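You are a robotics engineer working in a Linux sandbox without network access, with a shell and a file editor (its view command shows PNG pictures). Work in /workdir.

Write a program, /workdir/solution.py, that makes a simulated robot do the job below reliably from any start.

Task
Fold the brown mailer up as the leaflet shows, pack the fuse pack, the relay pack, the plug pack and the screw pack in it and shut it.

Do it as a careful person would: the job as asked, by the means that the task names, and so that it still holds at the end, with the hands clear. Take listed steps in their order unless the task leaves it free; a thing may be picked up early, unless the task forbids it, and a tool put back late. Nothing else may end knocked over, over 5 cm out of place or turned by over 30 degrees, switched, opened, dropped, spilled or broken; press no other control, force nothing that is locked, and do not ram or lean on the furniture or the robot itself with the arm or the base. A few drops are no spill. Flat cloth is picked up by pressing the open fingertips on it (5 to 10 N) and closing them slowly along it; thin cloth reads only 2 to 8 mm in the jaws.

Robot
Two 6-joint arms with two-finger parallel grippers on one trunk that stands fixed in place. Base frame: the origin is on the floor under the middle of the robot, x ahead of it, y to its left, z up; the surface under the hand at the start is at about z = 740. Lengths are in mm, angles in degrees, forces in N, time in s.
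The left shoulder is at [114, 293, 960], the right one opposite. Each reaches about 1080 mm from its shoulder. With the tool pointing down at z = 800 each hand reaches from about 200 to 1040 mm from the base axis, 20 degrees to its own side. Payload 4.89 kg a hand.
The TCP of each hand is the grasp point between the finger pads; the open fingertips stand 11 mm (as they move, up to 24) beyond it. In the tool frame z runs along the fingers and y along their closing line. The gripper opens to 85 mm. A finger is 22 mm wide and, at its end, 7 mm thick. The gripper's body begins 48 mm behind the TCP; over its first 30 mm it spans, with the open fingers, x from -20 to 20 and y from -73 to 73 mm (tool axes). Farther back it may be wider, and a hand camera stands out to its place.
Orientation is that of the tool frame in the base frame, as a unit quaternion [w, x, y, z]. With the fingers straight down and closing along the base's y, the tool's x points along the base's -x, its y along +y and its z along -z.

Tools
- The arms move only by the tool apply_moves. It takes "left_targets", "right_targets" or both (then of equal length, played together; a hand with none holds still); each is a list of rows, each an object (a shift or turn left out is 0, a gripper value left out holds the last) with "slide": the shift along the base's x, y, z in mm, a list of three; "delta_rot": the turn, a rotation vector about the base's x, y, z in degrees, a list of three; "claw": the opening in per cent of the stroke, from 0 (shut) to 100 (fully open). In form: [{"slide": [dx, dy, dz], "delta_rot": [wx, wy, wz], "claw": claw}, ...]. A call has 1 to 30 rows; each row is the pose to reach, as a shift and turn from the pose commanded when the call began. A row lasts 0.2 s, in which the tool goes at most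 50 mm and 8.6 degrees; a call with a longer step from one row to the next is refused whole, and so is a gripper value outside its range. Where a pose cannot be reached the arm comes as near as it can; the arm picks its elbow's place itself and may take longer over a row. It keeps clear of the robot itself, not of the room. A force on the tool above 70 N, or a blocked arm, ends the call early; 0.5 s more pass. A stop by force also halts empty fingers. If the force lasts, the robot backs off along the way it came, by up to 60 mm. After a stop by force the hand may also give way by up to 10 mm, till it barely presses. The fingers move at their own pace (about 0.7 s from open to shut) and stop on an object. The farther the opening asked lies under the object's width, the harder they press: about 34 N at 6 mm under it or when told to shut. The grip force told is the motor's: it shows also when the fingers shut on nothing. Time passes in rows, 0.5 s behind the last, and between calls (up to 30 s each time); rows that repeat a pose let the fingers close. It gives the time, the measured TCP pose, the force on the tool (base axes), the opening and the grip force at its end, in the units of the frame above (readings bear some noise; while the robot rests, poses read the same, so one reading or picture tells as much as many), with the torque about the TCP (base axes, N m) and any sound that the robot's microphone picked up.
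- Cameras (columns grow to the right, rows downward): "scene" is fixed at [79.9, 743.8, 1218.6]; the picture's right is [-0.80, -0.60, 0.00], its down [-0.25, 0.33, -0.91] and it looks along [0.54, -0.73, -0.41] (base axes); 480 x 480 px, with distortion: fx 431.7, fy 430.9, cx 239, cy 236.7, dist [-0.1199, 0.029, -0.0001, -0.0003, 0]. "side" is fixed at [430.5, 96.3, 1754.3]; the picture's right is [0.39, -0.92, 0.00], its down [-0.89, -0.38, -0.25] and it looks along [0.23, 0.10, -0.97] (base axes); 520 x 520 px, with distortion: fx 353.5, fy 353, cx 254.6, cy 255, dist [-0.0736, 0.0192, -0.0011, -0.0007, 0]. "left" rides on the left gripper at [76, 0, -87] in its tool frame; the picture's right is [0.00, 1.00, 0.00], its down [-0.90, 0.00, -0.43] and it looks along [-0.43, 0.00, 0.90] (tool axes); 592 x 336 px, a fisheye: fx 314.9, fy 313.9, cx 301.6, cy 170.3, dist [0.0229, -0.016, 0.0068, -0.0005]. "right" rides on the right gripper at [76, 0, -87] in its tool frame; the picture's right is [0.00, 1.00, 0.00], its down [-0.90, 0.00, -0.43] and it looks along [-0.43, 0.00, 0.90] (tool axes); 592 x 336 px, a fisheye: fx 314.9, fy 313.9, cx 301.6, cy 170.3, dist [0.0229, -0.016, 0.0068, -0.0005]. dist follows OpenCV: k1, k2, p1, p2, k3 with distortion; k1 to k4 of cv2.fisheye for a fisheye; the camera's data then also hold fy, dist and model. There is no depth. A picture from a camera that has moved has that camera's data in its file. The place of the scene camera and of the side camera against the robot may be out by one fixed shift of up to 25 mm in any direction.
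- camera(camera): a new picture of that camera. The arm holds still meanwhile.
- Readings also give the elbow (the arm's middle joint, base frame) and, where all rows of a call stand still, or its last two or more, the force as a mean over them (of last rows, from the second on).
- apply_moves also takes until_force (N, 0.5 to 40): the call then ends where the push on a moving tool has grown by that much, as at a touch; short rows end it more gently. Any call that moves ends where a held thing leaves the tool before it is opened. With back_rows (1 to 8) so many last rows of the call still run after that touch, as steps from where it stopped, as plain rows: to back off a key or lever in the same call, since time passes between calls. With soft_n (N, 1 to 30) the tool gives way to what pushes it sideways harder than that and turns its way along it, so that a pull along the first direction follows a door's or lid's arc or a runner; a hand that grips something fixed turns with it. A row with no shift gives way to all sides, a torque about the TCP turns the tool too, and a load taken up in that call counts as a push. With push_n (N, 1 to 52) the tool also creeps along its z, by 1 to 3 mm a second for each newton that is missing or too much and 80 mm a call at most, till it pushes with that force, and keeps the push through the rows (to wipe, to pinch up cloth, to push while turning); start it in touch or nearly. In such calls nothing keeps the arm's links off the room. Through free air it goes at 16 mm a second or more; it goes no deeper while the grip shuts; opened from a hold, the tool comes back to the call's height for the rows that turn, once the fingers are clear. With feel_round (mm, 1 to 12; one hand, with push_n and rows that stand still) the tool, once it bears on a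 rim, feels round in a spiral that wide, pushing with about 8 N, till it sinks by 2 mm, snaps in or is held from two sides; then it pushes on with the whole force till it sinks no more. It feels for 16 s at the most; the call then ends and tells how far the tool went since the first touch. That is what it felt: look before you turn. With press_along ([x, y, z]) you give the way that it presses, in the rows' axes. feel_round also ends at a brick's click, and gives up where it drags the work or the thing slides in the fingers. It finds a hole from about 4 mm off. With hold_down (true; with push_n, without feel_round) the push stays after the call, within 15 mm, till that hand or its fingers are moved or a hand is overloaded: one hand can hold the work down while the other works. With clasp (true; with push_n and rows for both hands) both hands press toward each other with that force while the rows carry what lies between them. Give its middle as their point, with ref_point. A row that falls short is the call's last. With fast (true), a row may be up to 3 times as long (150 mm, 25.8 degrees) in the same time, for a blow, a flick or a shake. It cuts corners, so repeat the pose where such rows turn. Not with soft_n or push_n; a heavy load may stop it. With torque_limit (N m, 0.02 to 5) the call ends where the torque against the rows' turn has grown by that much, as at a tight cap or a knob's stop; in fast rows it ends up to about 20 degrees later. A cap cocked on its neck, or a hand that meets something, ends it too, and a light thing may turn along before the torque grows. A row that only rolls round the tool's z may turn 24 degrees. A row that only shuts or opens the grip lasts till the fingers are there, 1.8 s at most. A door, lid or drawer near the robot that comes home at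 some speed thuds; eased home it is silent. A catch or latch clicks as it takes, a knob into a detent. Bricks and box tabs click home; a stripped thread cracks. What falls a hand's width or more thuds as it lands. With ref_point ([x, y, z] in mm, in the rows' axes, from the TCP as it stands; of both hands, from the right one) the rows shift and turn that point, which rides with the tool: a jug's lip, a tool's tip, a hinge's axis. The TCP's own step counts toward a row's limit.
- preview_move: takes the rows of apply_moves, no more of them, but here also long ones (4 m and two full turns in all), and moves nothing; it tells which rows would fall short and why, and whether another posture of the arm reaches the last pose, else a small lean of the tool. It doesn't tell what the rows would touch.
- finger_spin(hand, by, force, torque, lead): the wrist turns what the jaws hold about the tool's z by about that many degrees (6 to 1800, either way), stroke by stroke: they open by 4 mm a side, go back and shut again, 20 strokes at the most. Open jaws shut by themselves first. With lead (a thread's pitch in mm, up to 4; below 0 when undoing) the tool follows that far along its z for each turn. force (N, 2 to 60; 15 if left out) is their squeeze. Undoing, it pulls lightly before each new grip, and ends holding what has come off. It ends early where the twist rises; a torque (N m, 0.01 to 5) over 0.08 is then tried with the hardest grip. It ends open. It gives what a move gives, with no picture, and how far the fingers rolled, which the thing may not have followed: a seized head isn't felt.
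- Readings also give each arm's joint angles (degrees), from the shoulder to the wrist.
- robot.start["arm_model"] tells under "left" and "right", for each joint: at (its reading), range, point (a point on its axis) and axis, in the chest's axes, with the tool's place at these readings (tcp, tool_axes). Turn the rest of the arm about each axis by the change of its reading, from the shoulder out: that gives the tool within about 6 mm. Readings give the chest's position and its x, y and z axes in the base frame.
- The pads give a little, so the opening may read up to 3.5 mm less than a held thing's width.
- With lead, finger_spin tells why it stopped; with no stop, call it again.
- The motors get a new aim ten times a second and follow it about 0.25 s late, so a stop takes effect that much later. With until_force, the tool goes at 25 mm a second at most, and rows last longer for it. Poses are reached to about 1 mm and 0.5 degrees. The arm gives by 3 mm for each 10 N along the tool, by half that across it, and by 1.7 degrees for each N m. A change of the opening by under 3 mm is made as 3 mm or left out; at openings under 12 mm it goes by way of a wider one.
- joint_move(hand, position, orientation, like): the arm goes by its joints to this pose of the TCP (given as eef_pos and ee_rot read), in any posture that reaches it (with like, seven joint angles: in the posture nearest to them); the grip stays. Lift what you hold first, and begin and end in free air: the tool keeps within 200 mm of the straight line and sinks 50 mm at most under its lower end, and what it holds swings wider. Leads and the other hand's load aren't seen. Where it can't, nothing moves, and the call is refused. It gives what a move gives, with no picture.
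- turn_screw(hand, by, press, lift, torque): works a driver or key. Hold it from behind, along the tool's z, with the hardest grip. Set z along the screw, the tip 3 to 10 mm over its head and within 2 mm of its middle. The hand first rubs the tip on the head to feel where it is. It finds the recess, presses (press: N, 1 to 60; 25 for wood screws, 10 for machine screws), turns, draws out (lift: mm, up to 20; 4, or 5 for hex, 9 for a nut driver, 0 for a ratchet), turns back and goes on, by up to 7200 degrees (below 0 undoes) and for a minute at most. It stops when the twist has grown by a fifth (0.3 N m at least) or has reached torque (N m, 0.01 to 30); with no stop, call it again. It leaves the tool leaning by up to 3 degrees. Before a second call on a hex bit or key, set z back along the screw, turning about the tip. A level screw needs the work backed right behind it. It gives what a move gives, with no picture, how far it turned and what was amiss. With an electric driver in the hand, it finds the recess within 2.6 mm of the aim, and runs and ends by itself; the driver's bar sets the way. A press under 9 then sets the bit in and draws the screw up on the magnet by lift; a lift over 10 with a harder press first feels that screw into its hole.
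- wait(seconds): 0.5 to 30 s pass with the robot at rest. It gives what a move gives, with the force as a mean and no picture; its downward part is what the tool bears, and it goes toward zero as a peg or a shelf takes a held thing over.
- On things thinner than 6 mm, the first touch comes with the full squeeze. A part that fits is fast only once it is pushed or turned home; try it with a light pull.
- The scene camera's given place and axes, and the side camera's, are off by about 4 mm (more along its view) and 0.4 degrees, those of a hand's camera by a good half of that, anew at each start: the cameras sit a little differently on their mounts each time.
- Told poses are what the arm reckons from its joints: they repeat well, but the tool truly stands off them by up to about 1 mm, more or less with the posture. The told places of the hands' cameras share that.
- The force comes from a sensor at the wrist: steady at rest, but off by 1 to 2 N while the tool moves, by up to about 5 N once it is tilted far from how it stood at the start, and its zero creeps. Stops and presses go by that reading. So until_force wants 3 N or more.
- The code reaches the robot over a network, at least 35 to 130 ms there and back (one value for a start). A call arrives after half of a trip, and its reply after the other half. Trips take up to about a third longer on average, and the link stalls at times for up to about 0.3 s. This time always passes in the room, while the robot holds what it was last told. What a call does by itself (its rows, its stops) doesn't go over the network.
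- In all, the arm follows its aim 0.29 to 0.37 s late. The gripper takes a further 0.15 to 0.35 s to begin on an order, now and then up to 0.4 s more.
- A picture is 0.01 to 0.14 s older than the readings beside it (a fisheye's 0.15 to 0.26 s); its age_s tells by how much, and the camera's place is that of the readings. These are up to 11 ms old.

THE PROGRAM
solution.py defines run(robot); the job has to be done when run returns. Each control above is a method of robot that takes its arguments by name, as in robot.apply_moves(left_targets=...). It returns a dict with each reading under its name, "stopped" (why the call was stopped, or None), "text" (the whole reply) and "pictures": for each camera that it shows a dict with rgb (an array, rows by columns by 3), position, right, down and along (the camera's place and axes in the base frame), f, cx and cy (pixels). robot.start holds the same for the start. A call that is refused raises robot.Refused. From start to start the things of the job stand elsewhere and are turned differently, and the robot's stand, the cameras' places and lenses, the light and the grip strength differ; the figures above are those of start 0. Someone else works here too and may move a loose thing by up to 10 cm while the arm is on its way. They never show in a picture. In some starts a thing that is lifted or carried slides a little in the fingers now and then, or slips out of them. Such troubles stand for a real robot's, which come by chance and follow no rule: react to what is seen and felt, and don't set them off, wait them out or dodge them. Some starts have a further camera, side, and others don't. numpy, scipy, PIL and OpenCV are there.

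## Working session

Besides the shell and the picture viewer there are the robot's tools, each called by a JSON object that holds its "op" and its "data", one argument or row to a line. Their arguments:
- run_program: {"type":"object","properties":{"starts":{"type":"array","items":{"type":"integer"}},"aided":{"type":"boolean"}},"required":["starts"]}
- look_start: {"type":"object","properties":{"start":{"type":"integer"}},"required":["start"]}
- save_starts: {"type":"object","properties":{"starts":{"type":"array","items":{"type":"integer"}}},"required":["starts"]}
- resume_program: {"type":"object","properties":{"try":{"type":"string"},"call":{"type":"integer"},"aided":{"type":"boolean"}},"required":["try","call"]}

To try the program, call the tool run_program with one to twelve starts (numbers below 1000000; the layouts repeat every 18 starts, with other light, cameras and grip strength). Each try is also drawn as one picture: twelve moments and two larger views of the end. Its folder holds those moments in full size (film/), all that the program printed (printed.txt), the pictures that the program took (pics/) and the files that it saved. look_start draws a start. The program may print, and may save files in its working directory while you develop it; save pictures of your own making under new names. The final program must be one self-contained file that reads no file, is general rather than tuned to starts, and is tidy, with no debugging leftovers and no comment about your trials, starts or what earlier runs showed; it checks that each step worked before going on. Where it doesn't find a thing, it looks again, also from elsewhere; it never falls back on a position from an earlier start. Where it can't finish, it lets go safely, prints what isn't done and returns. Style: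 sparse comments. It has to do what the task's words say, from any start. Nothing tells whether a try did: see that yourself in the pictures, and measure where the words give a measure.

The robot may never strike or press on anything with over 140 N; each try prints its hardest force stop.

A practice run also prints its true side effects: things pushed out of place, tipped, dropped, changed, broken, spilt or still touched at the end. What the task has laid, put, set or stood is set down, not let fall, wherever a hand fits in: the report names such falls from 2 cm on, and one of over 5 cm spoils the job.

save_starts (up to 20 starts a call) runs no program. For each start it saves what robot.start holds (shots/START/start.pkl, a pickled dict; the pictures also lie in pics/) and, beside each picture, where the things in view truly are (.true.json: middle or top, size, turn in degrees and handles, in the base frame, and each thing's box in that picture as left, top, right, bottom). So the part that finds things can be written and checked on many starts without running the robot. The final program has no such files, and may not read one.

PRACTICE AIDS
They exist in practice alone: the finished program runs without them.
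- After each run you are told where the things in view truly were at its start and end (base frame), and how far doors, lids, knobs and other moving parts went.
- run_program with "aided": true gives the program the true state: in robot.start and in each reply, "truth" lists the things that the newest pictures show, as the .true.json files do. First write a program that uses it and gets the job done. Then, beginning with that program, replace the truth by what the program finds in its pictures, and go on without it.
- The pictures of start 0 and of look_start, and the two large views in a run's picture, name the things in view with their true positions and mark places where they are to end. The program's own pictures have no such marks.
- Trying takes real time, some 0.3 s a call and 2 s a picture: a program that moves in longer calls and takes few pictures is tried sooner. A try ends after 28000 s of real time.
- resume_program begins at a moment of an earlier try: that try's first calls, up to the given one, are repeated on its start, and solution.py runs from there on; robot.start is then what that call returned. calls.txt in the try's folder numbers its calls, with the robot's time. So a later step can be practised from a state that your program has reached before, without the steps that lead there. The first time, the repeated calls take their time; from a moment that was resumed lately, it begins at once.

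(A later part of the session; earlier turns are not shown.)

```bash
cd /workdir; cat dev/model.py; cat dev/paths.py
```

```text
# The blank, in its own frame: u along the floor, v toward the lid, z up from the table.
CARD = 2.6
MID = CARD / 2
SIDE_U, WALL_V, EAR_U, WING_U = 93.2, 54.0, 89.6, 82.0
HEIGHT, LID_LEN, FLAP_LEN = 59.1, 104.8, 54.0
TOP_U, INNER_U, END_U, TAB_U = 152.5, 159.2, 216.3, 218.9
LID_V = WALL_V + HEIGHT
FLAP_V = LID_V + LID_LEN

def _mirror(half):
    return half + [(-u, v) for u, v in half[::-1]]

def _die_line():
    """name: (parent, point on the crease, crease axis, outline)"""
    d = {'floor': (None, None, None, _mirror([(SIDE_U, -WALL_V), (SIDE_U, WALL_V)])),
         'front': ('floor', (0, -WALL_V), (-1, 0), _mirror([(3.8, -103.6), (7.2, -105.8), (9.5, -109.2), (10.3, -LID_V), (EAR_U, -LID_V), (EAR_U, -WALL_V)])),
         'back': ('floor', (0, WALL_V), (1, 0), _mirror([(EAR_U, WALL_V), (EAR_U, LID_V)])),
         'lid': ('back', (0, LID_V), (1, 0), _mirror([(WING_U, LID_V), (WING_U, FLAP_V)])),
         'flap': ('lid', (0, FLAP_V), (1, 0), _mirror([(77.5, FLAP_V), (77.5, 252), (76, 259.5), (71.5, 266), (65, 270.5), (57.5, 272)]))}
    ear = [(EAR_U, 56.5), (135.3, 56.5), (139.7, 60), (139.7, 96), (114, 110), (EAR_U, 111.5)]
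    wing = [(WING_U, 115.5), (90, 116.5), (99.8, 121.5), (109.5, 129.6), (119.4, 140.5), (126.4, 150.3), (132, 161), (132, 195), (WING_U, 211.5)]
    inner = [(INNER_U, 51.6), (END_U, 48.5), (END_U, 38), (TAB_U, 37), (TAB_U, 20), (END_U, 19)]
    for s, k in ((-1, 'L'), (1, 'R')):
        def put(name, parent, u, outline):
            d[name + k] = (parent, (s * u, 0), (0, -s), [(s * a, b) for a, b in outline])
        put('fear', 'front', EAR_U, [(a, -b) for a, b in ear])
        put('bear', 'back', EAR_U, ear)
        put('wing', 'lid', WING_U, wing)
        put('outer', 'floor', SIDE_U, [(SIDE_U, -55), (TOP_U, -55), (TOP_U, 55), (SIDE_U, 55)])
        put('top', 'outer' + k, TOP_U, [(TOP_U, -52), (INNER_U, -52), (INNER_U, 52), (TOP_U, 52)])
        put('inner', 'top' + k, INNER_U, [(u, -v) for u, v in inner] + inner[::-1])
    return d

DIE = _die_line()

def placements(angles):
    """name: (R, t) that carry a panel from the flat blank to its folded place."""
    out = {}
    for name, (parent, point, axis, _) in DIE.items():
        if parent is None:
            out[name] = (np.eye(3), np.zeros(3))
            continue
        Rp, tp = out[parent]
        R = turned(V(*axis, 0) * angles.get(name, 0))
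        c = V(*point, MID)
        out[name] = (Rp @ R, Rp @ (c - R @ c) + tp)
    return out

PACK_HEIGHT = 17
# name: length, width, range of hue
PACKS = {'fuse': (60, 40, (-20, 16)), 'relay': (56, 36, (202, 235)), 'plug': (58, 38, (110, 158)), 'screw': (52, 34, (44, 70))}

# Hand poses in the blank's frame. UPRIGHT: fingers down, closing along u, camera toward the front wall.
UPRIGHT = np.array([[0, -1, 0], [-1, 0, 0], [0, 0, -1.]])

def lean(side=0, front=0, turn=0):
    return Rx(front) @ Ry(side) @ Rz(turn) @ UPRIGHT

def corners(gap, fingers=(-1, 1)):
    """Fingertip corners in the tool frame, from the middle of the tips."""
    h = gap / 2
    return np.array([(x * w, f * y, z) for f in fingers for x in (-1, 1) for w, y, z in ((11, h, 0), (11, h + 6.5, 0), (10, h + 12, -6))])

def against(point, normal, R, gap=0):
    """Where the middle of the tips is when they touch a plane from the side of its normal."""
    return np.asarray(point, float) - normal * (corners(gap) @ R.T @ normal).min()

def finger_on(point, normal, R, finger):
    """Where one finger's inner tip edge is when its nearest corners touch a plane at a point."""
    k = corners(0, (finger,)) @ R.T
    low = (k @ normal).min()
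    near = k[k @ normal < low + 1.5].mean(0)
    return point - near + normal * (near @ normal - low)

def at(B, tip, R, gap=0):
    return (B.P(tip) - B.M @ R[:, 2] * tip_len(gap), B.M @ R, gap)

def back_off(pose, by):
    return (pose[0] - pose[1][:, 2] * by, pose[1], pose[2])

def shifted(pose, by):
    return (pose[0] + by, pose[1], pose[2])

def above(pose, z):
    return shifted(pose, UP * max(0, z - pose[0][2]))

def press_pose(B, u, v, R, gap=0, z=CARD):
    return at(B, against((u, v, z), UP, R, gap), R, gap)

def floor_pose(B):
    """The right hand on the floor between the raised walls, leaning away from the left hand's work."""
    return press_pose(B, 26, -2, lean(20.5, 7.5, 43))

def wall_top_pose(B, s, gap=14):
    """The edge of one fingertip on top of a finished side wall, the hand clear of the lid's way."""
    R = lean(35 * s)
    return at(B, finger_on(V(s * 90.5, -16, HEIGHT + CARD), UP, R, s) - s * R[:, 1] * gap / 2, R, gap)

def scoop_pose(E, length, a, finger, yaw, roll, depth=0, gap=40, turn=0, x=None, front=0):
    """One finger's narrow side on the free edge of a panel that stands at angle a.
    E lies on the crease with y toward the floor; the edge meets the finger `depth` above its tip."""
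    R = Rx(front) @ Rz(yaw) @ Ry(roll)
    side = finger * (gap / 2 + 6)
    x = side if x is None else x
    if a <= 90:
        edge = V(x, -length * cos(a) - MID * sin(a), length * sin(a)) - R @ V(0, 0, depth)
    else:
        r = length - depth
        edge = V(x, -r * cos(a) - MID * sin(a), r * sin(a) - MID * cos(a) + MID * min(1, (a - 90) / 20))
    return at(E, edge - R @ V(side, 11, 0), R @ lean(turn=turn), gap)

def back_wall_pose(B, a, s=1):
    k = np.interp(a, [100, 135], [0, 1])
    r = 47
    u = s * (66 - 36 * k)
    R = Rx(np.clip(a - 90, -32, 0)) @ Ry(s * (50 - 45 * k)) @ Rx(np.interp(a, [90, 115, 150], [-19, -24, -5])) @ UPRIGHT
    n = V(0, sin(a), -cos(a))
    c = V(u, WALL_V + r * cos(a), MID + r * sin(a)) + MID * n
    k = corners(0) @ R.T
    k = k[k @ n < (k @ n).min() + 3].mean(0)
    return at(B, against(c - k + n * (k @ n), n, R), R)

def wall_pose(B, w, a, u, R, inside, r=45):
    """Shut fingertips on one face of the front (w = -1) or back wall when it stands at angle a."""
    n = V(0, w * sin(a), -cos(a)) * (-1 if inside else 1)
    return at(B, against(V(u, w * (WALL_V + r * cos(a)), MID + r * sin(a)) + MID * n, n, R), R)

def ear_pose(B, s, w, a, hinge, r, z, side, front):
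    R = Rz(s * w * np.interp(a, [-55, 15], [35, 0])) @ lean(side * s, np.interp(a, [40, 100], [0, front]))
    n = V(s * sin(a), w * cos(a), 0)
    c = V(s * (hinge + r * cos(a)), w * (WALL_V - r * sin(a)), z) + MID * n
    return at(B, against(c, n, R), R)

def roll_pose(B, s, outer, bend, gap=56, v=-16):
    """The inner finger on the side's last panel, the outer finger behind the outer wall."""
    way = lambda a: V(s * cos(a), 0, sin(a))
    a = outer + bend
    r = np.interp(bend, [160, 180], [41, 27])
    n = V(s * sin(a), 0, -cos(a))
    crease = V(s * SIDE_U, v, MID) + HEIGHT * way(outer)
    c = crease + (INNER_U - TOP_U) * way(outer + min(90, bend * .7)) + r * way(a) + MID * n
    tilt = np.interp(a, [40, 100, 180, 220, 248, 252, 270], [58, 30, 18, 0, -18, -18, 0])
    R = lean(s * tilt)
    pad = finger_on(c, n, R, s)
    if bend > 80:
        wide = (SIDE_U + MID - s * pad[0]) / cos(tilt) if tilt > 0 else (pad - crease) @ R[:, 1] * s + MID
        gap = min(gap, wide + np.interp(bend, [85, 120, 150, 165], [6, .7, .7, -1]))
    return at(B, pad - s * R[:, 1] * gap / 2, R, gap)

def lid_frame(lid):
    """Along the lid from its crease, and out of its outer face."""
    return V(0, -sin(lid), cos(lid)), V(0, cos(lid), sin(lid))

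LID_HINGE = V(0, WALL_V, MID + HEIGHT)

def flap_pinch_pose(B, s, lid, flap, gap, depth=30, tilt=90):
    hinge = LID_HINGE + V(20 * s, 0, 0) + lid_frame(lid)[0] * LID_LEN
    return at(B, hinge + lid_frame(lid + flap)[0] * (FLAP_LEN - depth), lean(0, min(lid + flap, tilt), 90 * s), gap)

def lid_lean(s, lid):
    return lean(0, np.interp(lid, [0, 62, 80], [-12, 28, 4]), 90 * s)

def corner_pose(B, s, lid, flap=None):
    """One fingertip on the flap, the other on the lid, both from outside. The first stays above the front wall."""
    along, out = lid_frame(lid)
    hinge = LID_HINGE + V(10 * s, 0, 0) + along * LID_LEN
    curled = np.interp(lid, [60, 74], [122, 102])
    flap = flap or curled
    down, n = lid_frame(lid + flap)
    R = lid_lean(s, lid)
    pad = finger_on(hinge + down * np.interp(lid, [62, 74], [34, 18]) + n * MID, n, R, s)
    across = -s * R[:, 1]
    gap = ((hinge - pad) @ out + MID) / (across @ out) + np.interp(curled - flap, [2, 30], [0, 5])
    return at(B, pad + across * gap / 2, R, gap)

def lid_pose(B, s, lid):
    """The rear fingertip on the lid, the other ahead of the front wall."""
    along, out = lid_frame(lid)
    R = lid_lean(s, lid)
    gap = np.interp(lid, [74, 80], [42, 58])
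    pad = LID_HINGE + V(10 * s, 0, 0) + along * np.interp(lid, [74, 90], [66, 80]) + out * MID
    return at(B, pad + s * R[:, 1] * gap / 2, R, gap)

EYE = V(76, 0, -87)

def eye_pose(target, distance, turn=0, tilt=0, gap=85):
    """The hand camera at a distance from a point that shows clear of the fingers."""
    R = Rz(turn) @ Ry(tilt) @ DOWN
    return (np.asarray(target, float) - R @ (EYE + distance * V(-sin(16), 0, cos(16))), R, gap)

def watch_pose(B, s, out=0):
    """The camera out over one side of the box, from where walls, ears and wings stand against the table."""
    return at(B, (s * (135 + out), 0, 165), lean(s * 8, 0, s * 80), 30)

def top_view(B, s):
    """The way to a view from above, which shows how the wings and the flap stand."""
    return [at(B, (s * 135, 0, 290), lean(0, 0, s * 80), 30), at(B, (-s * 30, 10, 310), lean(-s * 18, 0, s * 80), 85)]

def low_view(B, s):
    """The way to a view along the top of the box, which shows a lid that stands ajar."""
    return [at(B, (s * 215, -10, 100), lean(s * 40, 0, s * 80), 85)]

NOTCH = V(123, 122, 0)

def stretch(h, point):
    """The level way from an arm's first joint to a point."""
    return (point - (60, 420 if h == 'left' else -420, 0)) * (1, 1, 0)

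def notch_pose(B, h, s, z, out=0):
    """Shut fingertips in the notch between a back ear and a wing of the flat blank; far out the hand leans to reach it."""
    tip = (NOTCH + (out, out / 5, z)) * (s, 1, 1)
    way = stretch(h, B.P(tip)) @ B.M
    tilt = np.interp(np.linalg.norm(way), [865, 1000], [0, 35])
    R = turned(np.cross(unit(way), UP) * tilt) @ lean(turn=180 * (HAND[s] != h))
    return at(B, against(tip, UP, R), R)

def pack_pose(middle, yaw, height, gap):
    """The fingers beside a pack, their tips a little over its underside; the hand leans toward its camera."""
    return at(Frame(middle - UP * height / 2, yaw - 90), (0, 0, max(6.5, height - 18)), lean(0, 13), gap)

# Pairs of views: (point ahead and out to the hand's side), distance, turn, tilt.
SURVEY = (((560, 250), 520, 0, 5), ((720, 270), 470, 75, 12), ((720, 100), 430, -75, -10))
WIDER_SURVEY = (((800, 200), 460, 0, -5), ((800, 450), 460, 0, -5), ((520, 480), 460, 0, 10))
CLOSE_SURVEY = (((50, 170), 360, 0, 0), ((50, 150), 340, 75, 34), ((50, 90), 320, -75, -12))
```

```bash
cd /workdir; cat dev/see.py
```

```text
def gripper_parts(gap):
    t, h = tip_len(gap), gap / 2
    box = lambda xs, ys, zs: [(x, y, z) for x in xs for y in ys for z in zs]
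    parts = []
    for f in (-1, 1):
        parts.append(box((-11, 11), (f * h, f * (h + 13)), (t - 45, t)))
        parts.append(box((-20, 20), (f * h, f * (h + 32)), (t - 40, t - 58)) + box((-20, 20), (0, f * 70), (-62, -86)))
    return [np.array(p, float) for p in parts + [box((-55, 45), (-45, 45), (-75, -300)), box((40, 100), (-15, 15), (-80, -120))]]

class View:
    """One picture of a hand camera. fix: the camera's true shift and turn on its mount."""

    def __init__(self, pic, hand, grippers, fix):
        self.hand, self.pic, self.fix = hand, pic, fix
        self.place = np.array(pic['position'], float)
        self.axes = np.column_stack([pic['right'], pic['down'], pic['along']]).astype(float)
        rgb = cv2.GaussianBlur(np.asarray(pic['rgb'], np.float32), (0, 0), .6)
        self.size = rgb.shape[:2]
        self.hue, self.sat, self.val = cv2.split(cv2.cvtColor(rgb / 255, cv2.COLOR_RGB2HSV))
        self.warm = (rgb[..., 0] - rgb[..., 2]) / (rgb.sum(-1) + 30)
        self.rgb = rgb
        self.card = (self.warm > .04) & (self.hue > 18) & (self.hue < 70) & (self.val > .15)
        hidden = np.zeros(self.size, np.uint8)
        for h, (p, R, gap) in grippers.items():
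            for part in gripper_parts(gap)[:4 if h == hand else None]:
                part = ((part[:, None] * 3 + part) / 4).reshape(-1, 3) @ R.T + p
                part = part[(part - self.place) @ self.axes[:, 2] > 5]
                if len(part) > 2:
                    cv2.fillConvexPoly(hidden, cv2.convexHull(self.project(part).round().astype(np.int32)), 1)
        self.seen = cv2.dilate(hidden, np.ones((11, 11), np.uint8)) == 0

    def pose(self):
        return self.place + self.axes @ self.fix[:3], self.axes @ turned(self.fix[3:])

    def project(self, points):
        place, axes = self.pose()
        x, y, z = np.moveaxis((points - place) @ axes, -1, 0)
        r = np.hypot(x, y) + 1e-9
        t = np.minimum(np.arctan2(r, z), 1.5)
        k = t * np.polyval([*self.pic['dist'][3::-1], 1], t * t) / r
        return np.stack([x * k * self.pic['f'] + self.pic['cx'], y * k * self.pic['fy'] + self.pic['cy']], -1)

    def on_plane(self, pixels, z):
        K = np.array([[self.pic['f'], 0, self.pic['cx']], [0, self.pic['fy'], self.pic['cy']], [0, 0, 1.]])
        flat = cv2.fisheye.undistortPoints(np.asarray(pixels, float).reshape(-1, 1, 2), K, np.array(self.pic['dist'][:4], float))[:, 0]
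        place, axes = self.pose()
        rays = np.c_[flat, np.ones(len(flat))] @ axes.T
        return place + rays * ((z - place[2]) / np.minimum(rays[:, 2], -1e-3))[:, None]

    def sample(self, image, pixels, outside=0):
        at = np.asarray(pixels, np.float32)
        return cv2.remap(image.astype(np.float32), at[..., 0], at[..., 1], cv2.INTER_LINEAR, borderValue=outside)

def _rims():
    out = {}
    for name, (*_, outline) in DIE.items():
        points, ways = [], []
        for a, b in zip(np.array(outline, float), np.roll(outline, -1, 0)):
            n = int(np.ceil(np.linalg.norm(b - a) / 5))
            points += [V(*(a + (b - a) * (k + .5) / n), MID) for k in range(n)]
            ways += [V(*unit(b - a), 0)] * n
        out[name] = np.array(points), np.array(ways)
    return out

RIMS = _rims()
RIM_ENDS = np.cumsum([len(p) for p, _ in RIMS.values()])[:-1]

def rim(B, angles):
    """Points along all panel edges in the base frame, with the edges' directions and the panels' normals."""
    parts = [(RIMS[n][0] @ R.T + t, RIMS[n][1] @ R.T, np.tile(R[:, 2], (len(RIMS[n][0]), 1))) for n, (R, t) in placements(angles).items()]
    points, ways, normals = (np.vstack(x) @ B.M.T for x in zip(*parts))
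    return points + B.o, ways, normals

def silhouette(size, points, normals, project):
    mask = np.zeros(size, np.uint8)
    for face in (-MID, 0, MID):
        for outline in np.split(np.round(project(points + face * normals) * 8).astype(np.int32), RIM_ENDS):
            cv2.fillPoly(mask, [outline], 1, shift=3)
    return mask

def search_mailer(views, B, angles, yaws, cell=5):
    """The place and yaw at which the mailer's shadow on the table best matches the card that is seen."""
    xs, ys, half = np.arange(-100, 1500, cell), np.arange(-900, 900, cell), 400 // cell
    grid = np.stack([*np.meshgrid(xs, ys), np.full((len(ys), len(xs)), B.o[2])], -1)
    evidence = [v.sample((v.card * 2. - 1) * v.seen, v.project(grid)) for v in views]
    best = (-np.inf, B)
    for yaw in yaws:
        points, _, normals = rim(Frame(B.o, yaw), angles)
        score = 0
        for v, seen in zip(views, evidence):
            eye = v.pose()[0]
            shadow = lambda P: (eye + (P - eye) * ((eye[2] - B.o[2]) / np.maximum(eye[2] - P[:, 2:], 40)) - B.o)[:, :2] / cell + half
            shape = silhouette((2 * half + 1,) * 2, points, normals, shadow)
            score = score + cv2.matchTemplate(seen, 2. * shape.astype(np.float32) - cv2.dilate(shape, np.ones((7, 7), np.uint8)), cv2.TM_CCORR)
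        j, i = np.unravel_index(score.argmax(), score.shape)
        if score[j, i] > best[0]:
            best = (score[j, i], Frame((xs[i + half], ys[j + half], B.o[2]), yaw))
    return best[1]

def mismatch(views, B, angles):
    """The share of the mailer's expected area in which the pictures disagree."""
    points, _, normals = rim(B, angles)
    wrong = area = 0
    for v in views:
        shape = silhouette(v.size, points, normals, v.project) > 0
        wrong += np.count_nonzero(shape & ~v.card & v.seen) - np.count_nonzero(shape & v.card & v.seen)
        area += np.count_nonzero(v.card & v.seen)
    return 1 + wrong / max(area, 1)

def likeliest(views, B, angles, names):
    """The named creases' angles as believed, unless others explain the pictures clearly better."""
    ranges = {'lid': range(-10, 91, 5), 'flap': range(0, 106, 15)}
    choices = product(*([angles[n], *ranges.get(n, range(-40, 121, 5))] for n in names))
    return min(({**angles, **dict(zip(names, c))} for c in choices),
               key=lambda a: mismatch(views, B, a) + .01 * any(a[n] != angles[n] for n in names))

def edge_matches(v, B, angles, reach):
    """Rim points on the silhouette, each with its face, its outward direction and the edge seen nearest to it."""
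    points, ways, normals = rim(B, angles)
    shape = silhouette(v.size, points, normals, v.project)
    mid = v.project(points)
    way = v.project(points + ways) - mid
    long = np.linalg.norm(way, axis=1)
    across = way[:, ::-1] * (1, -1) / (long[:, None] + 1e-9)
    index = np.tile(np.arange(len(points)), 2)
    across = np.vstack([across, -across])
    face = MID * np.sign(((v.project(points + normals) - mid)[index] * across).sum(1))
    start = v.project(points[index] + face[:, None] * normals[index])
    line = lambda ts: start[:, None] + across[:, None] * np.asarray(ts)[:, None]
    keep = (v.sample(shape, line([2, 4, 7])) < .5).all(1) & (v.sample(shape, line([-.7]))[:, 0] > .5) & (long[index] > .15)
    keep &= (v.sample(v.seen, line([-4, 0, 4])) > .9).all(1)
    index, across, face, start = index[keep], across[keep], face[keep], start[keep]
    if not len(index):
        return index, face, across, start, 0
    ts = np.arange(-reach - 3, reach + 3.1, .5)
    warm, card = v.sample(v.warm, line(ts)), v.sample(v.card, line(ts))
    drop = np.where((card[:, :-12] > .5) & (card[:, 12:] < .5), warm[:, 3:-9] - warm[:, 9:-3], 0)
    k = (drop * (1 - .4 * abs(ts[6:-6]) / reach)).argmax(1)
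    rows = np.arange(len(k))[:, None]
    near = k[:, None] + np.arange(13)
    fall = np.maximum(-np.diff(warm[rows, near], axis=1), 0) ** 2
    shift = (fall * (ts[near][:, 1:] - .25)).sum(1) / (fall.sum(1) + 1e-12)
    found = drop[rows[:, 0], k] > .03
    return index[found], face[found], across[found], (start + across * shift[:, None])[found], len(index)

def fit_mailer(views, B, angles, free=(), calibrate=False):
    """Refine the mailer's place, the free angles and, if asked, the camera mounts on the silhouette's edges.
    Returns the frame, the angles, the share of the silhouette that fits and the place's spread in mm."""
    fixes = list({v.hand: v.fix for v in views}.values()) if calibrate else []
    x = np.r_[B.o[:2], B.yaw, 0, [angles.get(n, 0) for n in free], np.ravel(fixes)]
    prior = x.copy()
    sigma = np.r_[5, 5, 2.5, .4, [8] * len(free), [2.5, 2.5, 2.5, .25, .25, .25] * len(fixes)]
    def state(x):
        for k, fix in enumerate(fixes):
            fix[:] = x[4 + len(free) + 6 * k:][:6]
        return Frame((*x[:2], B.o[2]), x[2]), {**angles, **dict(zip(free, x[4:]))}
    for reach in (16, 12, 8, 5, 3, 3):
        matches = [edge_matches(v, *state(x), reach) for v in views]
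        def misses(x):
            points, _, normals = rim(*state(x))
            return np.concatenate([((v.project(points[i] + face[:, None] * normals[i]) - at) * across).sum(1) + x[3]
                                   for v, (i, face, across, at, _) in zip(views, matches)])
        r = misses(x)
        J = np.column_stack([(misses(x + d) - r) / .05 for d in np.eye(len(x)) * .05])
        move = np.zeros(len(x))
        for _ in range(4):
            weight = .3 / (1 + ((r + J @ move) / (reach / 4)) ** 2) ** 2
            H = J.T @ (J * weight[:, None]) + np.diag(sigma ** -2)
            move = -np.linalg.solve(H, J.T @ (weight * r) + (x - prior) / sigma ** 2)
        x = x + move
    r = misses(x)
    spread = np.sqrt(np.diag(np.linalg.inv(H)))
    share = np.count_nonzero(abs(r) < 1.5) / max(1, sum(m[4] for m in matches))
    INFO.update(r=r, x=x, spread=spread, matches=matches)
    return *state(x), share, np.linalg.norm(spread[:3] * (1, 1, 2))

class Pack:
    """A pack as seen: middle, yaw of its longer level side, and its size along that, across it and upward."""

    def __init__(self, name, place, yaw, size, miss):
        self.name, self.place, self.yaw, self.size, self.miss = name, place, yaw, size, miss

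def pack_blobs(v, name, mailer):
    low, high = PACKS[name][2]
    mask = ((v.hue - low) % 360 < high - low) & (v.sat > .3) & (v.val > .12)
    if name == 'screw':
        card = (mailer > 0) & v.card & v.seen
        usual = np.median(v.warm[card]) if card.any() else .13
        mask &= (cv2.dilate(mailer, np.ones((9, 9), np.uint8)) == 0) | (v.warm > usual + .07) & (v.hue > 46)
    mask = cv2.morphologyEx(mask.astype(np.uint8), cv2.MORPH_CLOSE, np.ones((5, 5), np.uint8))
    for contour in cv2.findContours(mask, cv2.RETR_EXTERNAL, cv2.CHAIN_APPROX_NONE)[0]:
        hull = cv2.convexHull(contour)
        whole = v.sample(v.seen, contour.transpose(1, 0, 2) + .01).mean() > .97 and (contour > 0).all()
        if cv2.contourArea(hull) > 120 and whole:
            yield hull[:, 0].astype(float)

def over_floor(B, point):
    return (abs(B.inv(point)[:2]) < (SIDE_U, WALL_V)).all()

def find_pack(views, name, B, angles):
    """The best match of a block, lying on any face on the table or in the box, with a patch of the pack's colour."""
    length, width, _ = PACKS[name]
    ways = np.array([(cos(a), sin(a)) for a in range(0, 360, 10)])
    cube = np.array([(x, y, z) for x in (-.5, .5) for y in (-.5, .5) for z in (-.5, .5)])
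    lies = {(length, width, PACK_HEIGHT): 1, (length, PACK_HEIGHT, width): 1.6, (width, PACK_HEIGHT, length): 1.8}
    points, _, normals = rim(B, angles)
    best = None
    for v in views:
        for hull in pack_blobs(v, name, silhouette(v.size, points, normals, v.project)):
            extent = (hull @ ways.T).max(0) + .3
            for level in (0, CARD, CARD + PACK_HEIGHT, CARD + 2 * PACK_HEIGHT):
                flat = v.on_plane(hull, B.o[2] + level + PACK_HEIGHT / 2)
                middle, sides, turn = cv2.minAreaRect(flat[:, :2].astype(np.float32))
                if not (35 < max(sides) < 130 and 250 < middle[0] < 1150 and abs(middle[1]) < 750) or over_floor(B, V(*middle, 0)) != (level > 0):
                    continue
                pixel = np.linalg.norm(flat.mean(0) - v.place) / v.pic['f']
                for size, doubt in lies.items():
                    z = B.o[2] + level + size[2] / 2
                    misses = lambda x: (v.project(cube * size @ Rz(x[2]).T + V(*x[:2], z)) @ ways.T).max(0) - extent + x[3]
                    fit = min((least_squares(misses, [*middle, turn + t, 0], bounds=([-np.inf] * 3 + [-1.2], [np.inf] * 3 + [1.2]), max_nfev=15) for t in (0, 90)), key=lambda f: f.cost)
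                    miss = (np.sqrt(np.mean(fit.fun ** 2)) + .3) * pixel * doubt
                    if miss < 3.5 and (best is None or miss < best.miss):
                        best = Pack(name, V(*fit.x[:2], z), fit.x[2], size, miss)
    return best

def find_limits(views, B):
    """The x of the table's front edge and of the leaflet's foot, each None if it is not seen."""
    cell = 4
    xs, ys = np.arange(200, 1300, cell), np.arange(-480, 480, cell)
    grid = np.stack([*np.meshgrid(xs, ys), np.full((len(ys), len(xs)), B.o[2])], -1)
    points, _, normals = rim(B, {})
    steps, feet = [], []
    for v in views:
        pixels = v.project(grid)
        mailer = cv2.dilate(silhouette(v.size, points, normals, v.project), np.ones((11, 11), np.uint8)) > 0
        free = v.sample(v.seen & ~mailer, pixels) > .9
        colour = np.log(v.sample(v.rgb, pixels) + 20)
        step = np.linalg.norm(colour[:, 4:] - colour[:, :-4], axis=-1) + 2 * abs(np.diff(colour[:, 4:] - colour[:, :-4], axis=-1)).sum(-1)
        steps.append(np.where(free[:, 4:] & free[:, :-4], step, np.nan))
        table = np.median(v.val[v.seen & ~mailer])
        white = (v.sample((v.val > min(.92, table * 1.3)) & (v.sat < .17), pixels) > .5) & free & (xs > B.P(0, 80, 0)[0])
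        joined = cv2.morphologyEx(white.astype(np.uint8), cv2.MORPH_CLOSE, np.ones((5, 5), np.uint8))
        feet += [xs[x] for x, _, w, h, area in cv2.connectedComponentsWithStats(joined)[2][1:] if h * cell > 120 and area * cell ** 2 > 5000]
    steps = np.vstack(steps)
    strength = [np.median(c[c >= 0]) if np.count_nonzero(c >= 0) > 80 and x < B.P(0, 55, 0)[0] else 0 for x, c in zip(xs[2:], steps.T)]
    INFO.update(strength=np.array(strength), feet=feet)
    edges = [k for k in range(3, len(strength) - 3) if strength[k] > .3 and strength[k] == max(strength[k - 3:k + 4])]
    return xs[2 + edges[-1]] if edges else None, min(feet, default=None)
INFO = {}
```

```bash
cd /workdir; cat dev/job.py
```

```text
PIVOT = V(0, 45, 0)
CAGE_PLAY = 3
OUTLINE = np.vstack([points for points, _ in RIMS.values()])


class Bench:
    """What is known of the things on the table, and the means to look at them and to handle the packs."""

    def __init__(self, robot):
        self.A = Arms(robot)
        self.fix = {h: np.zeros(6) for h in HANDS}
        self.B = Frame((650, 0, TABLE_GUESS), -90)
        self.angles = {}
        self.packs = {}
        self.edge = self.foot = self.carried = None

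    def snap(self, *hands):
        A = self.A
        A.last = A.robot.wait(seconds=.5)
        grippers = {h: (A.pos(h), A.rot(h), A.gap(h)) for h in HANDS}
        return [View(A.robot.camera(camera=h)['pictures'][h], h, grippers, self.fix[h]) for h in hands]

    def rise(self, hands, height):
        A = self.A
        ways = {h: [above((A.p[h], None, None), self.B.o[2] + height)] for h in hands if A.p[h][2] < self.B.o[2] + height - 5}
        if ways:
            A.move(ways)

    def views_from(self, plan, x=0, y=0):
        views = []
        for (ahead, out), distance, turn, tilt in plan:
            self.A.move({h: [eye_pose((x + ahead, y + s * out, self.B.o[2]), distance, s * turn, tilt)] for h, s in zip(HANDS, (1, -1))})
            views += self.snap(*HANDS)
        return views

    def locate(self, views, yaws=None, **options):
        """Fit the mailer where it is believed to be and, failing that, search the table for it."""
        angles = self.angles
        for search in (False, True)[yaws is not None:]:
            B = search_mailer(views, self.B, angles, self.B.yaw + np.arange(-50, 51, 5) if yaws is None else yaws) if search else self.B
            B, found, share, spread = fit_mailer(views, B, angles, **options)
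            self.note(f'fit search={search} share {share:.2f} spread {spread:.1f}', B, found)
            if share > .62 and spread < 2.5:
                self.B, self.angles = B, found
                return True
        return False

    def survey(self):
        """Find the blank, the packs, the table's front edge and the leaflet, and gauge the table's height."""
        views = []
        for plan in (SURVEY, WIDER_SURVEY):
            views += self.views_from(plan)
            if self.locate(views, range(-180, 180, 5), calibrate=True):
                self.packs = {name: find_pack(views, name, self.B, {}) for name in PACKS}
                self.edge, self.foot = find_limits(views, self.B)
                if all(self.packs.values()) and self.edge and self.foot:
                    break
        else:
            raise Stuck('the blank, a pack, the leaflet or the edge of the table was not found')
        self.note(f'limits {self.edge} {self.foot}')
        middle = self.B.P(0, 30, 0)
        h = HANDS[int(middle[1] < 0)]
        self.A.follow(h, [at(Frame(middle, -90), (0, 0, z), UPRIGHT) for z in (120, 22)], hold=1)
        if not self.touch(h, -UP, 40):
            raise Stuck('the table was not felt')
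        self.B.o[2] = self.A.tips(h)[2] - CARD
        self.note(f'table {self.B.o[2]:.1f}')
        self.stand_by(h)

    def touch(self, h, way, reach, force=5, **options):
        return self.A.go(h, self.A.p[h] + way * reach, until_force=force, step=2.5 if reach < 45 else 4, **options)

    def stand_by(self, *hands):
        self.rise(hands, 200)
        self.A.move({h: [(V(560, 330 if h == 'left' else -330, self.B.o[2] + 240), DOWN, None)] for h in hands})

    def hunt(self, name):
        """Look over the whole table for a pack that is not where it was."""
        for plan in (SURVEY, WIDER_SURVEY):
            self.rise(HANDS, 260)
            views = self.views_from(plan)
            pack = find_pack(views, name, self.B, self.angles)
            if pack:
                self.packs[name] = pack
                self.stand_by(*HANDS)
                return
        raise Stuck(f'the {name} pack was not found')

    def hand_for(self, pack):
        return HANDS[int(pack.place[1] < self.B.o[1])]

    def boxed(self, pack):
        return bool(self.angles) and over_floor(self.B, pack.place)

    def awkward(self, pack):
        """Whether a pack stands on its side, or lies where the gripper would meet a wall of the box."""
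        u, v, _ = abs(self.B.inv(pack.place))
        return pack.size[2] > PACK_HEIGHT or bool(self.angles) and u < 160 and v < 120

    def shove(self, pack):
        """Drag a pack away from the box under the fingertips; one that stands on its side falls flat."""
        A, B, h = self.A, self.B, self.hand_for(pack)
        s = 1 if h == 'right' else -1
        way = B.M[:, 0] * s if self.angles else V(0, -s, 0)
        thin = Rz(pack.yaw)[:, 1]
        if pack.size[2] > PACK_HEIGHT and abs(thin @ way) < .7:
            way = thin * np.sign(thin[0])
        top = Frame(pack.place + UP * pack.size[2] / 2, B.yaw if self.angles else -90)
        pose = lambda z: at(top, (0, 0, z), lean(10 * s, 0, 80 * s))
        A.follow(h, [pose(130), pose(20)], hold=1)
        self.touch(h, -UP, 30)
        A.go(h, A.p[h] - UP * 2)
        A.go(h, A.p[h] + way * 70, step=10)
        self.note('SHOVED')
        pack.place = pack.place + way * 60
        self.rise([h], 130)

    def grasp(self, name):
        """Take a pack by its width, looking again on the way down. Returns the hand, or None for a pack in the box."""
        A = self.A
        for _ in range(8):
            pack = self.packs[name]
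            if self.boxed(pack):
                return None
            h, gap = self.hand_for(pack), pack.size[1] + 18
            self.rise([h], 110)
            for height, leeway in ((120, 25), (34, 6)):
                yaw = wrap(pack.yaw, 180)
                A.follow(h, [shifted(pack_pose(pack.place, yaw, pack.size[2], gap), UP * height)])
                seen = find_pack(self.snap(h), name, self.B, self.angles)
                self.note(f'{name} at {height}', seen)
                if not seen:
                    self.hunt(name)
                    break
                moved = np.linalg.norm(seen.place - pack.place) + abs(wrap(seen.yaw - pack.yaw, 180))
                pack = self.packs[name] = seen
                if moved > leeway or self.boxed(pack):
                    self.note('MOVED')
                    break
                if self.awkward(pack):
                    self.shove(pack)
                    break
            else:
                pose = pack_pose(pack.place, yaw + wrap(pack.yaw - yaw, 180), pack.size[2], gap)
                A.follow(h, [shifted(pose, UP * 22)])
                if not A.follow(h, [pose], until_force=8, step=5):
                    A.go(h, gap=pack.size[1] - 8)
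                    self.note('grasped')
                    if abs(A.gap(h) - pack.size[1] + 1) < 4:
                        self.carried = h, pack
                        return h
                self.note('RETRY grasp')
                A.go(h, gap=gap + 3)
        raise Stuck(f'the {name} pack could not be grasped')

    def carry(self, way, step=30):
        h, pack = self.carried
        self.A.follow(h, [(p, R, None) for p, R, _ in way], step=step, carrying=True)
        if self.A.gap(h) < pack.size[1] - 5:
            raise Slipped('a pack slipped out of the fingers')

    def set_down(self, room):
        """Lower the held pack till it bears, and let it go."""
        A, (h, pack) = self.A, self.carried
        self.touch(h, -UP, A.tips(h)[2] - self.B.o[2], 6, carrying=True)
        if A.gap(h) < pack.size[1] - 5:
            raise Slipped('a pack slipped out of the fingers')
        A.go(h, gap=pack.size[1] + room)
        pack.place = A.tips(h) + UP * 2
        self.carried = None

    def route(self, B, goal):
        """The next stroke toward the goal, clear of the leaflet: frames of the blank, and each hand's notch.
        The hands change notches where the line between them points at the robot."""
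        turn = wrap(goal.yaw - B.yaw)
        last = abs(turn) <= 95
        yaws = steps(B.yaw, B.yaw + turn + (np.clip(turn, -CAGE_PLAY, CAGE_PLAY) if last else -np.sign(turn) * 90), 4)
        notch = dict(zip(HANDS, (-1, 1) if sin(yaws.mean()) < 0 else (1, -1)))
        if abs(sin(B.yaw)) < .4 and max(np.linalg.norm(stretch(h, B.P(NOTCH * (s, 1, 1)))) for h, s in notch.items()) > 950:
            notch, yaws, last = {h: -s for h, s in notch.items()}, yaws[:1], False
        start, end = B.P(PIVOT), goal.P(PIVOT)
        x = min(end[0], self.foot - 14 - max(((OUTLINE - PIVOT) @ Rz(a)[0]).max() for a in yaws))
        spots = [V(x, end[1] - (NOTCH - PIVOT)[1] * cos(a), end[2]) for a in yaws]
        line = lambda a, b: np.linspace(a, b, int(np.linalg.norm(b - a) / 10) + 2)
        corner = V(min(start[0], x), *start[1:])
        way = [(p, B.yaw) for p in [*line(start, corner), *line(corner, spots[0])]] + list(zip(spots, yaws))
        way += [(p, yaws[-1]) for p in line(spots[-1], end)] if last else []
        return [Frame(p - Rz(a) @ PIVOT, a) for p, a in way], notch

    def work_place(self):
        """Where the arms can reach every crease: ahead of the robot, the lid away from it."""
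        x = min(np.clip(self.edge + WALL_V + 10, 615, 635), self.foot - FLAP_V - FLAP_LEN - 20)
        if x < self.edge + 40:
            raise Stuck('there is no room to fold between the edge of the table and the leaflet')
        return Frame((x, -5, self.B.o[2]), -90)

    def make_room(self, goal):
        """Move the packs out of the blank's way and the hands' way."""
        frames = [self.B]
        for _ in range(3):
            frames += self.route(frames[-1], goal)[0]
        swept = np.vstack([OUTLINE[::3] @ F.M.T + F.o for F in frames])[:, :2]
        def in_way(p, margin=0):
            u, v, _ = goal.inv(p)
            return abs(u) < 300 + margin and v < 190 + margin or np.linalg.norm(swept - p[:2], axis=1).min() < 58 + margin
        for _ in range(10):
            pack = min((p for p in self.packs.values() if in_way(p.place)), key=lambda p: -abs(p.place[1]), default=None)
            if not pack:
                return
            h = self.grasp(pack.name)
            pack = self.packs[pack.name]
            others = [p.place for p in self.packs.values() if p is not pack]
            spots = [V(x, y, pack.place[2]) for x in range(max(self.edge + 70, 480), 830, 20) for y in range(-490, 491, 20)]
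            spots = [p for p in spots if not in_way(p, 25) and min(np.linalg.norm(p - q) for q in others) > 105]
            spot = min(spots, key=lambda p: np.linalg.norm(p - pack.place))
            end = pack_pose(spot, 0, pack.size[2], pack.size[1])
            try:
                self.carry([(self.A.p[h] + UP * 26, None, None), shifted(end, UP * 26), shifted(end, UP * 12)])
                self.set_down(16)
                pack.yaw = 0
            except Slipped:
                self.note('SLIP')
                self.carried = None
                self.hunt(pack.name)
            self.rise([h], 120)
            self.note('parked')
            if abs(self.A.p[h][1]) < 300:
                self.stand_by(h)
        raise Stuck('the packs could not be moved aside')

    def slide_blank(self, frames, notch):
        """Cage the blank between two fingertips that stand in its notches, and take it along."""
        A, B = self.A, self.B
        self.rise(HANDS, 120)
        A.move({h: [notch_pose(B, h, s, 130, 40), notch_pose(B, h, s, 70, 20)] for h, s in notch.items()})
        if not self.locate(self.snap(*HANDS)) or np.linalg.norm(self.B.o - B.o) + 2 * abs(self.B.yaw - B.yaw) > 12:
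            return
        B = self.B
        A.move({h: [notch_pose(B, h, s, 5, 16)] for h, s in notch.items()}, hold=1)
        z = {}
        for h in HANDS:
            aim = A.pos(h)[2] - 5
            z[h] = (A.pos(h)[2] - aim if self.touch(h, -UP, 9) else 0) - 1.3
        self.note(f'caging {V(*z.values())}')
        A.move({h: [notch_pose(B, h, s, z[h], out) for out in (16, 0)] for h, s in notch.items()}, step=2.5, hold=1)
        A.move({h: [notch_pose(F, h, s, z[h]) for F in frames[1:]] for h, s in notch.items()}, step=11)
        self.B = frames[-1]
        self.note('slid')
        A.move({h: [notch_pose(self.B, h, s, z[h], 8), notch_pose(self.B, h, s, 120, 30)] for h, s in notch.items()})

    def bring_blank(self):
        for _ in range(8):
            goal = self.work_place()
            self.make_room(goal)
            x, y, _ = self.B.o - goal.o
            if abs(x) < 9 and abs(y) < 15 and abs(wrap(self.B.yaw - goal.yaw)) < 3:
                if self.locate(self.views_from(CLOSE_SURVEY, *goal.o[:2]), calibrate=True) and np.linalg.norm(self.B.o - goal.o) < 40:
                    self.B = Frame(self.B.o, wrap(self.B.yaw))
                    return
                continue
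            self.slide_blank(*self.route(self.B, goal))
            self.stand_by(*HANDS)
            if not self.locate(self.views_from(CLOSE_SURVEY[:1], *goal.o[:2])) and not self.locate(self.views_from(SURVEY), range(-180, 180, 5)):
                raise Stuck('the blank was lost from sight')
        raise Stuck('the blank could not be brought before the robot')
```

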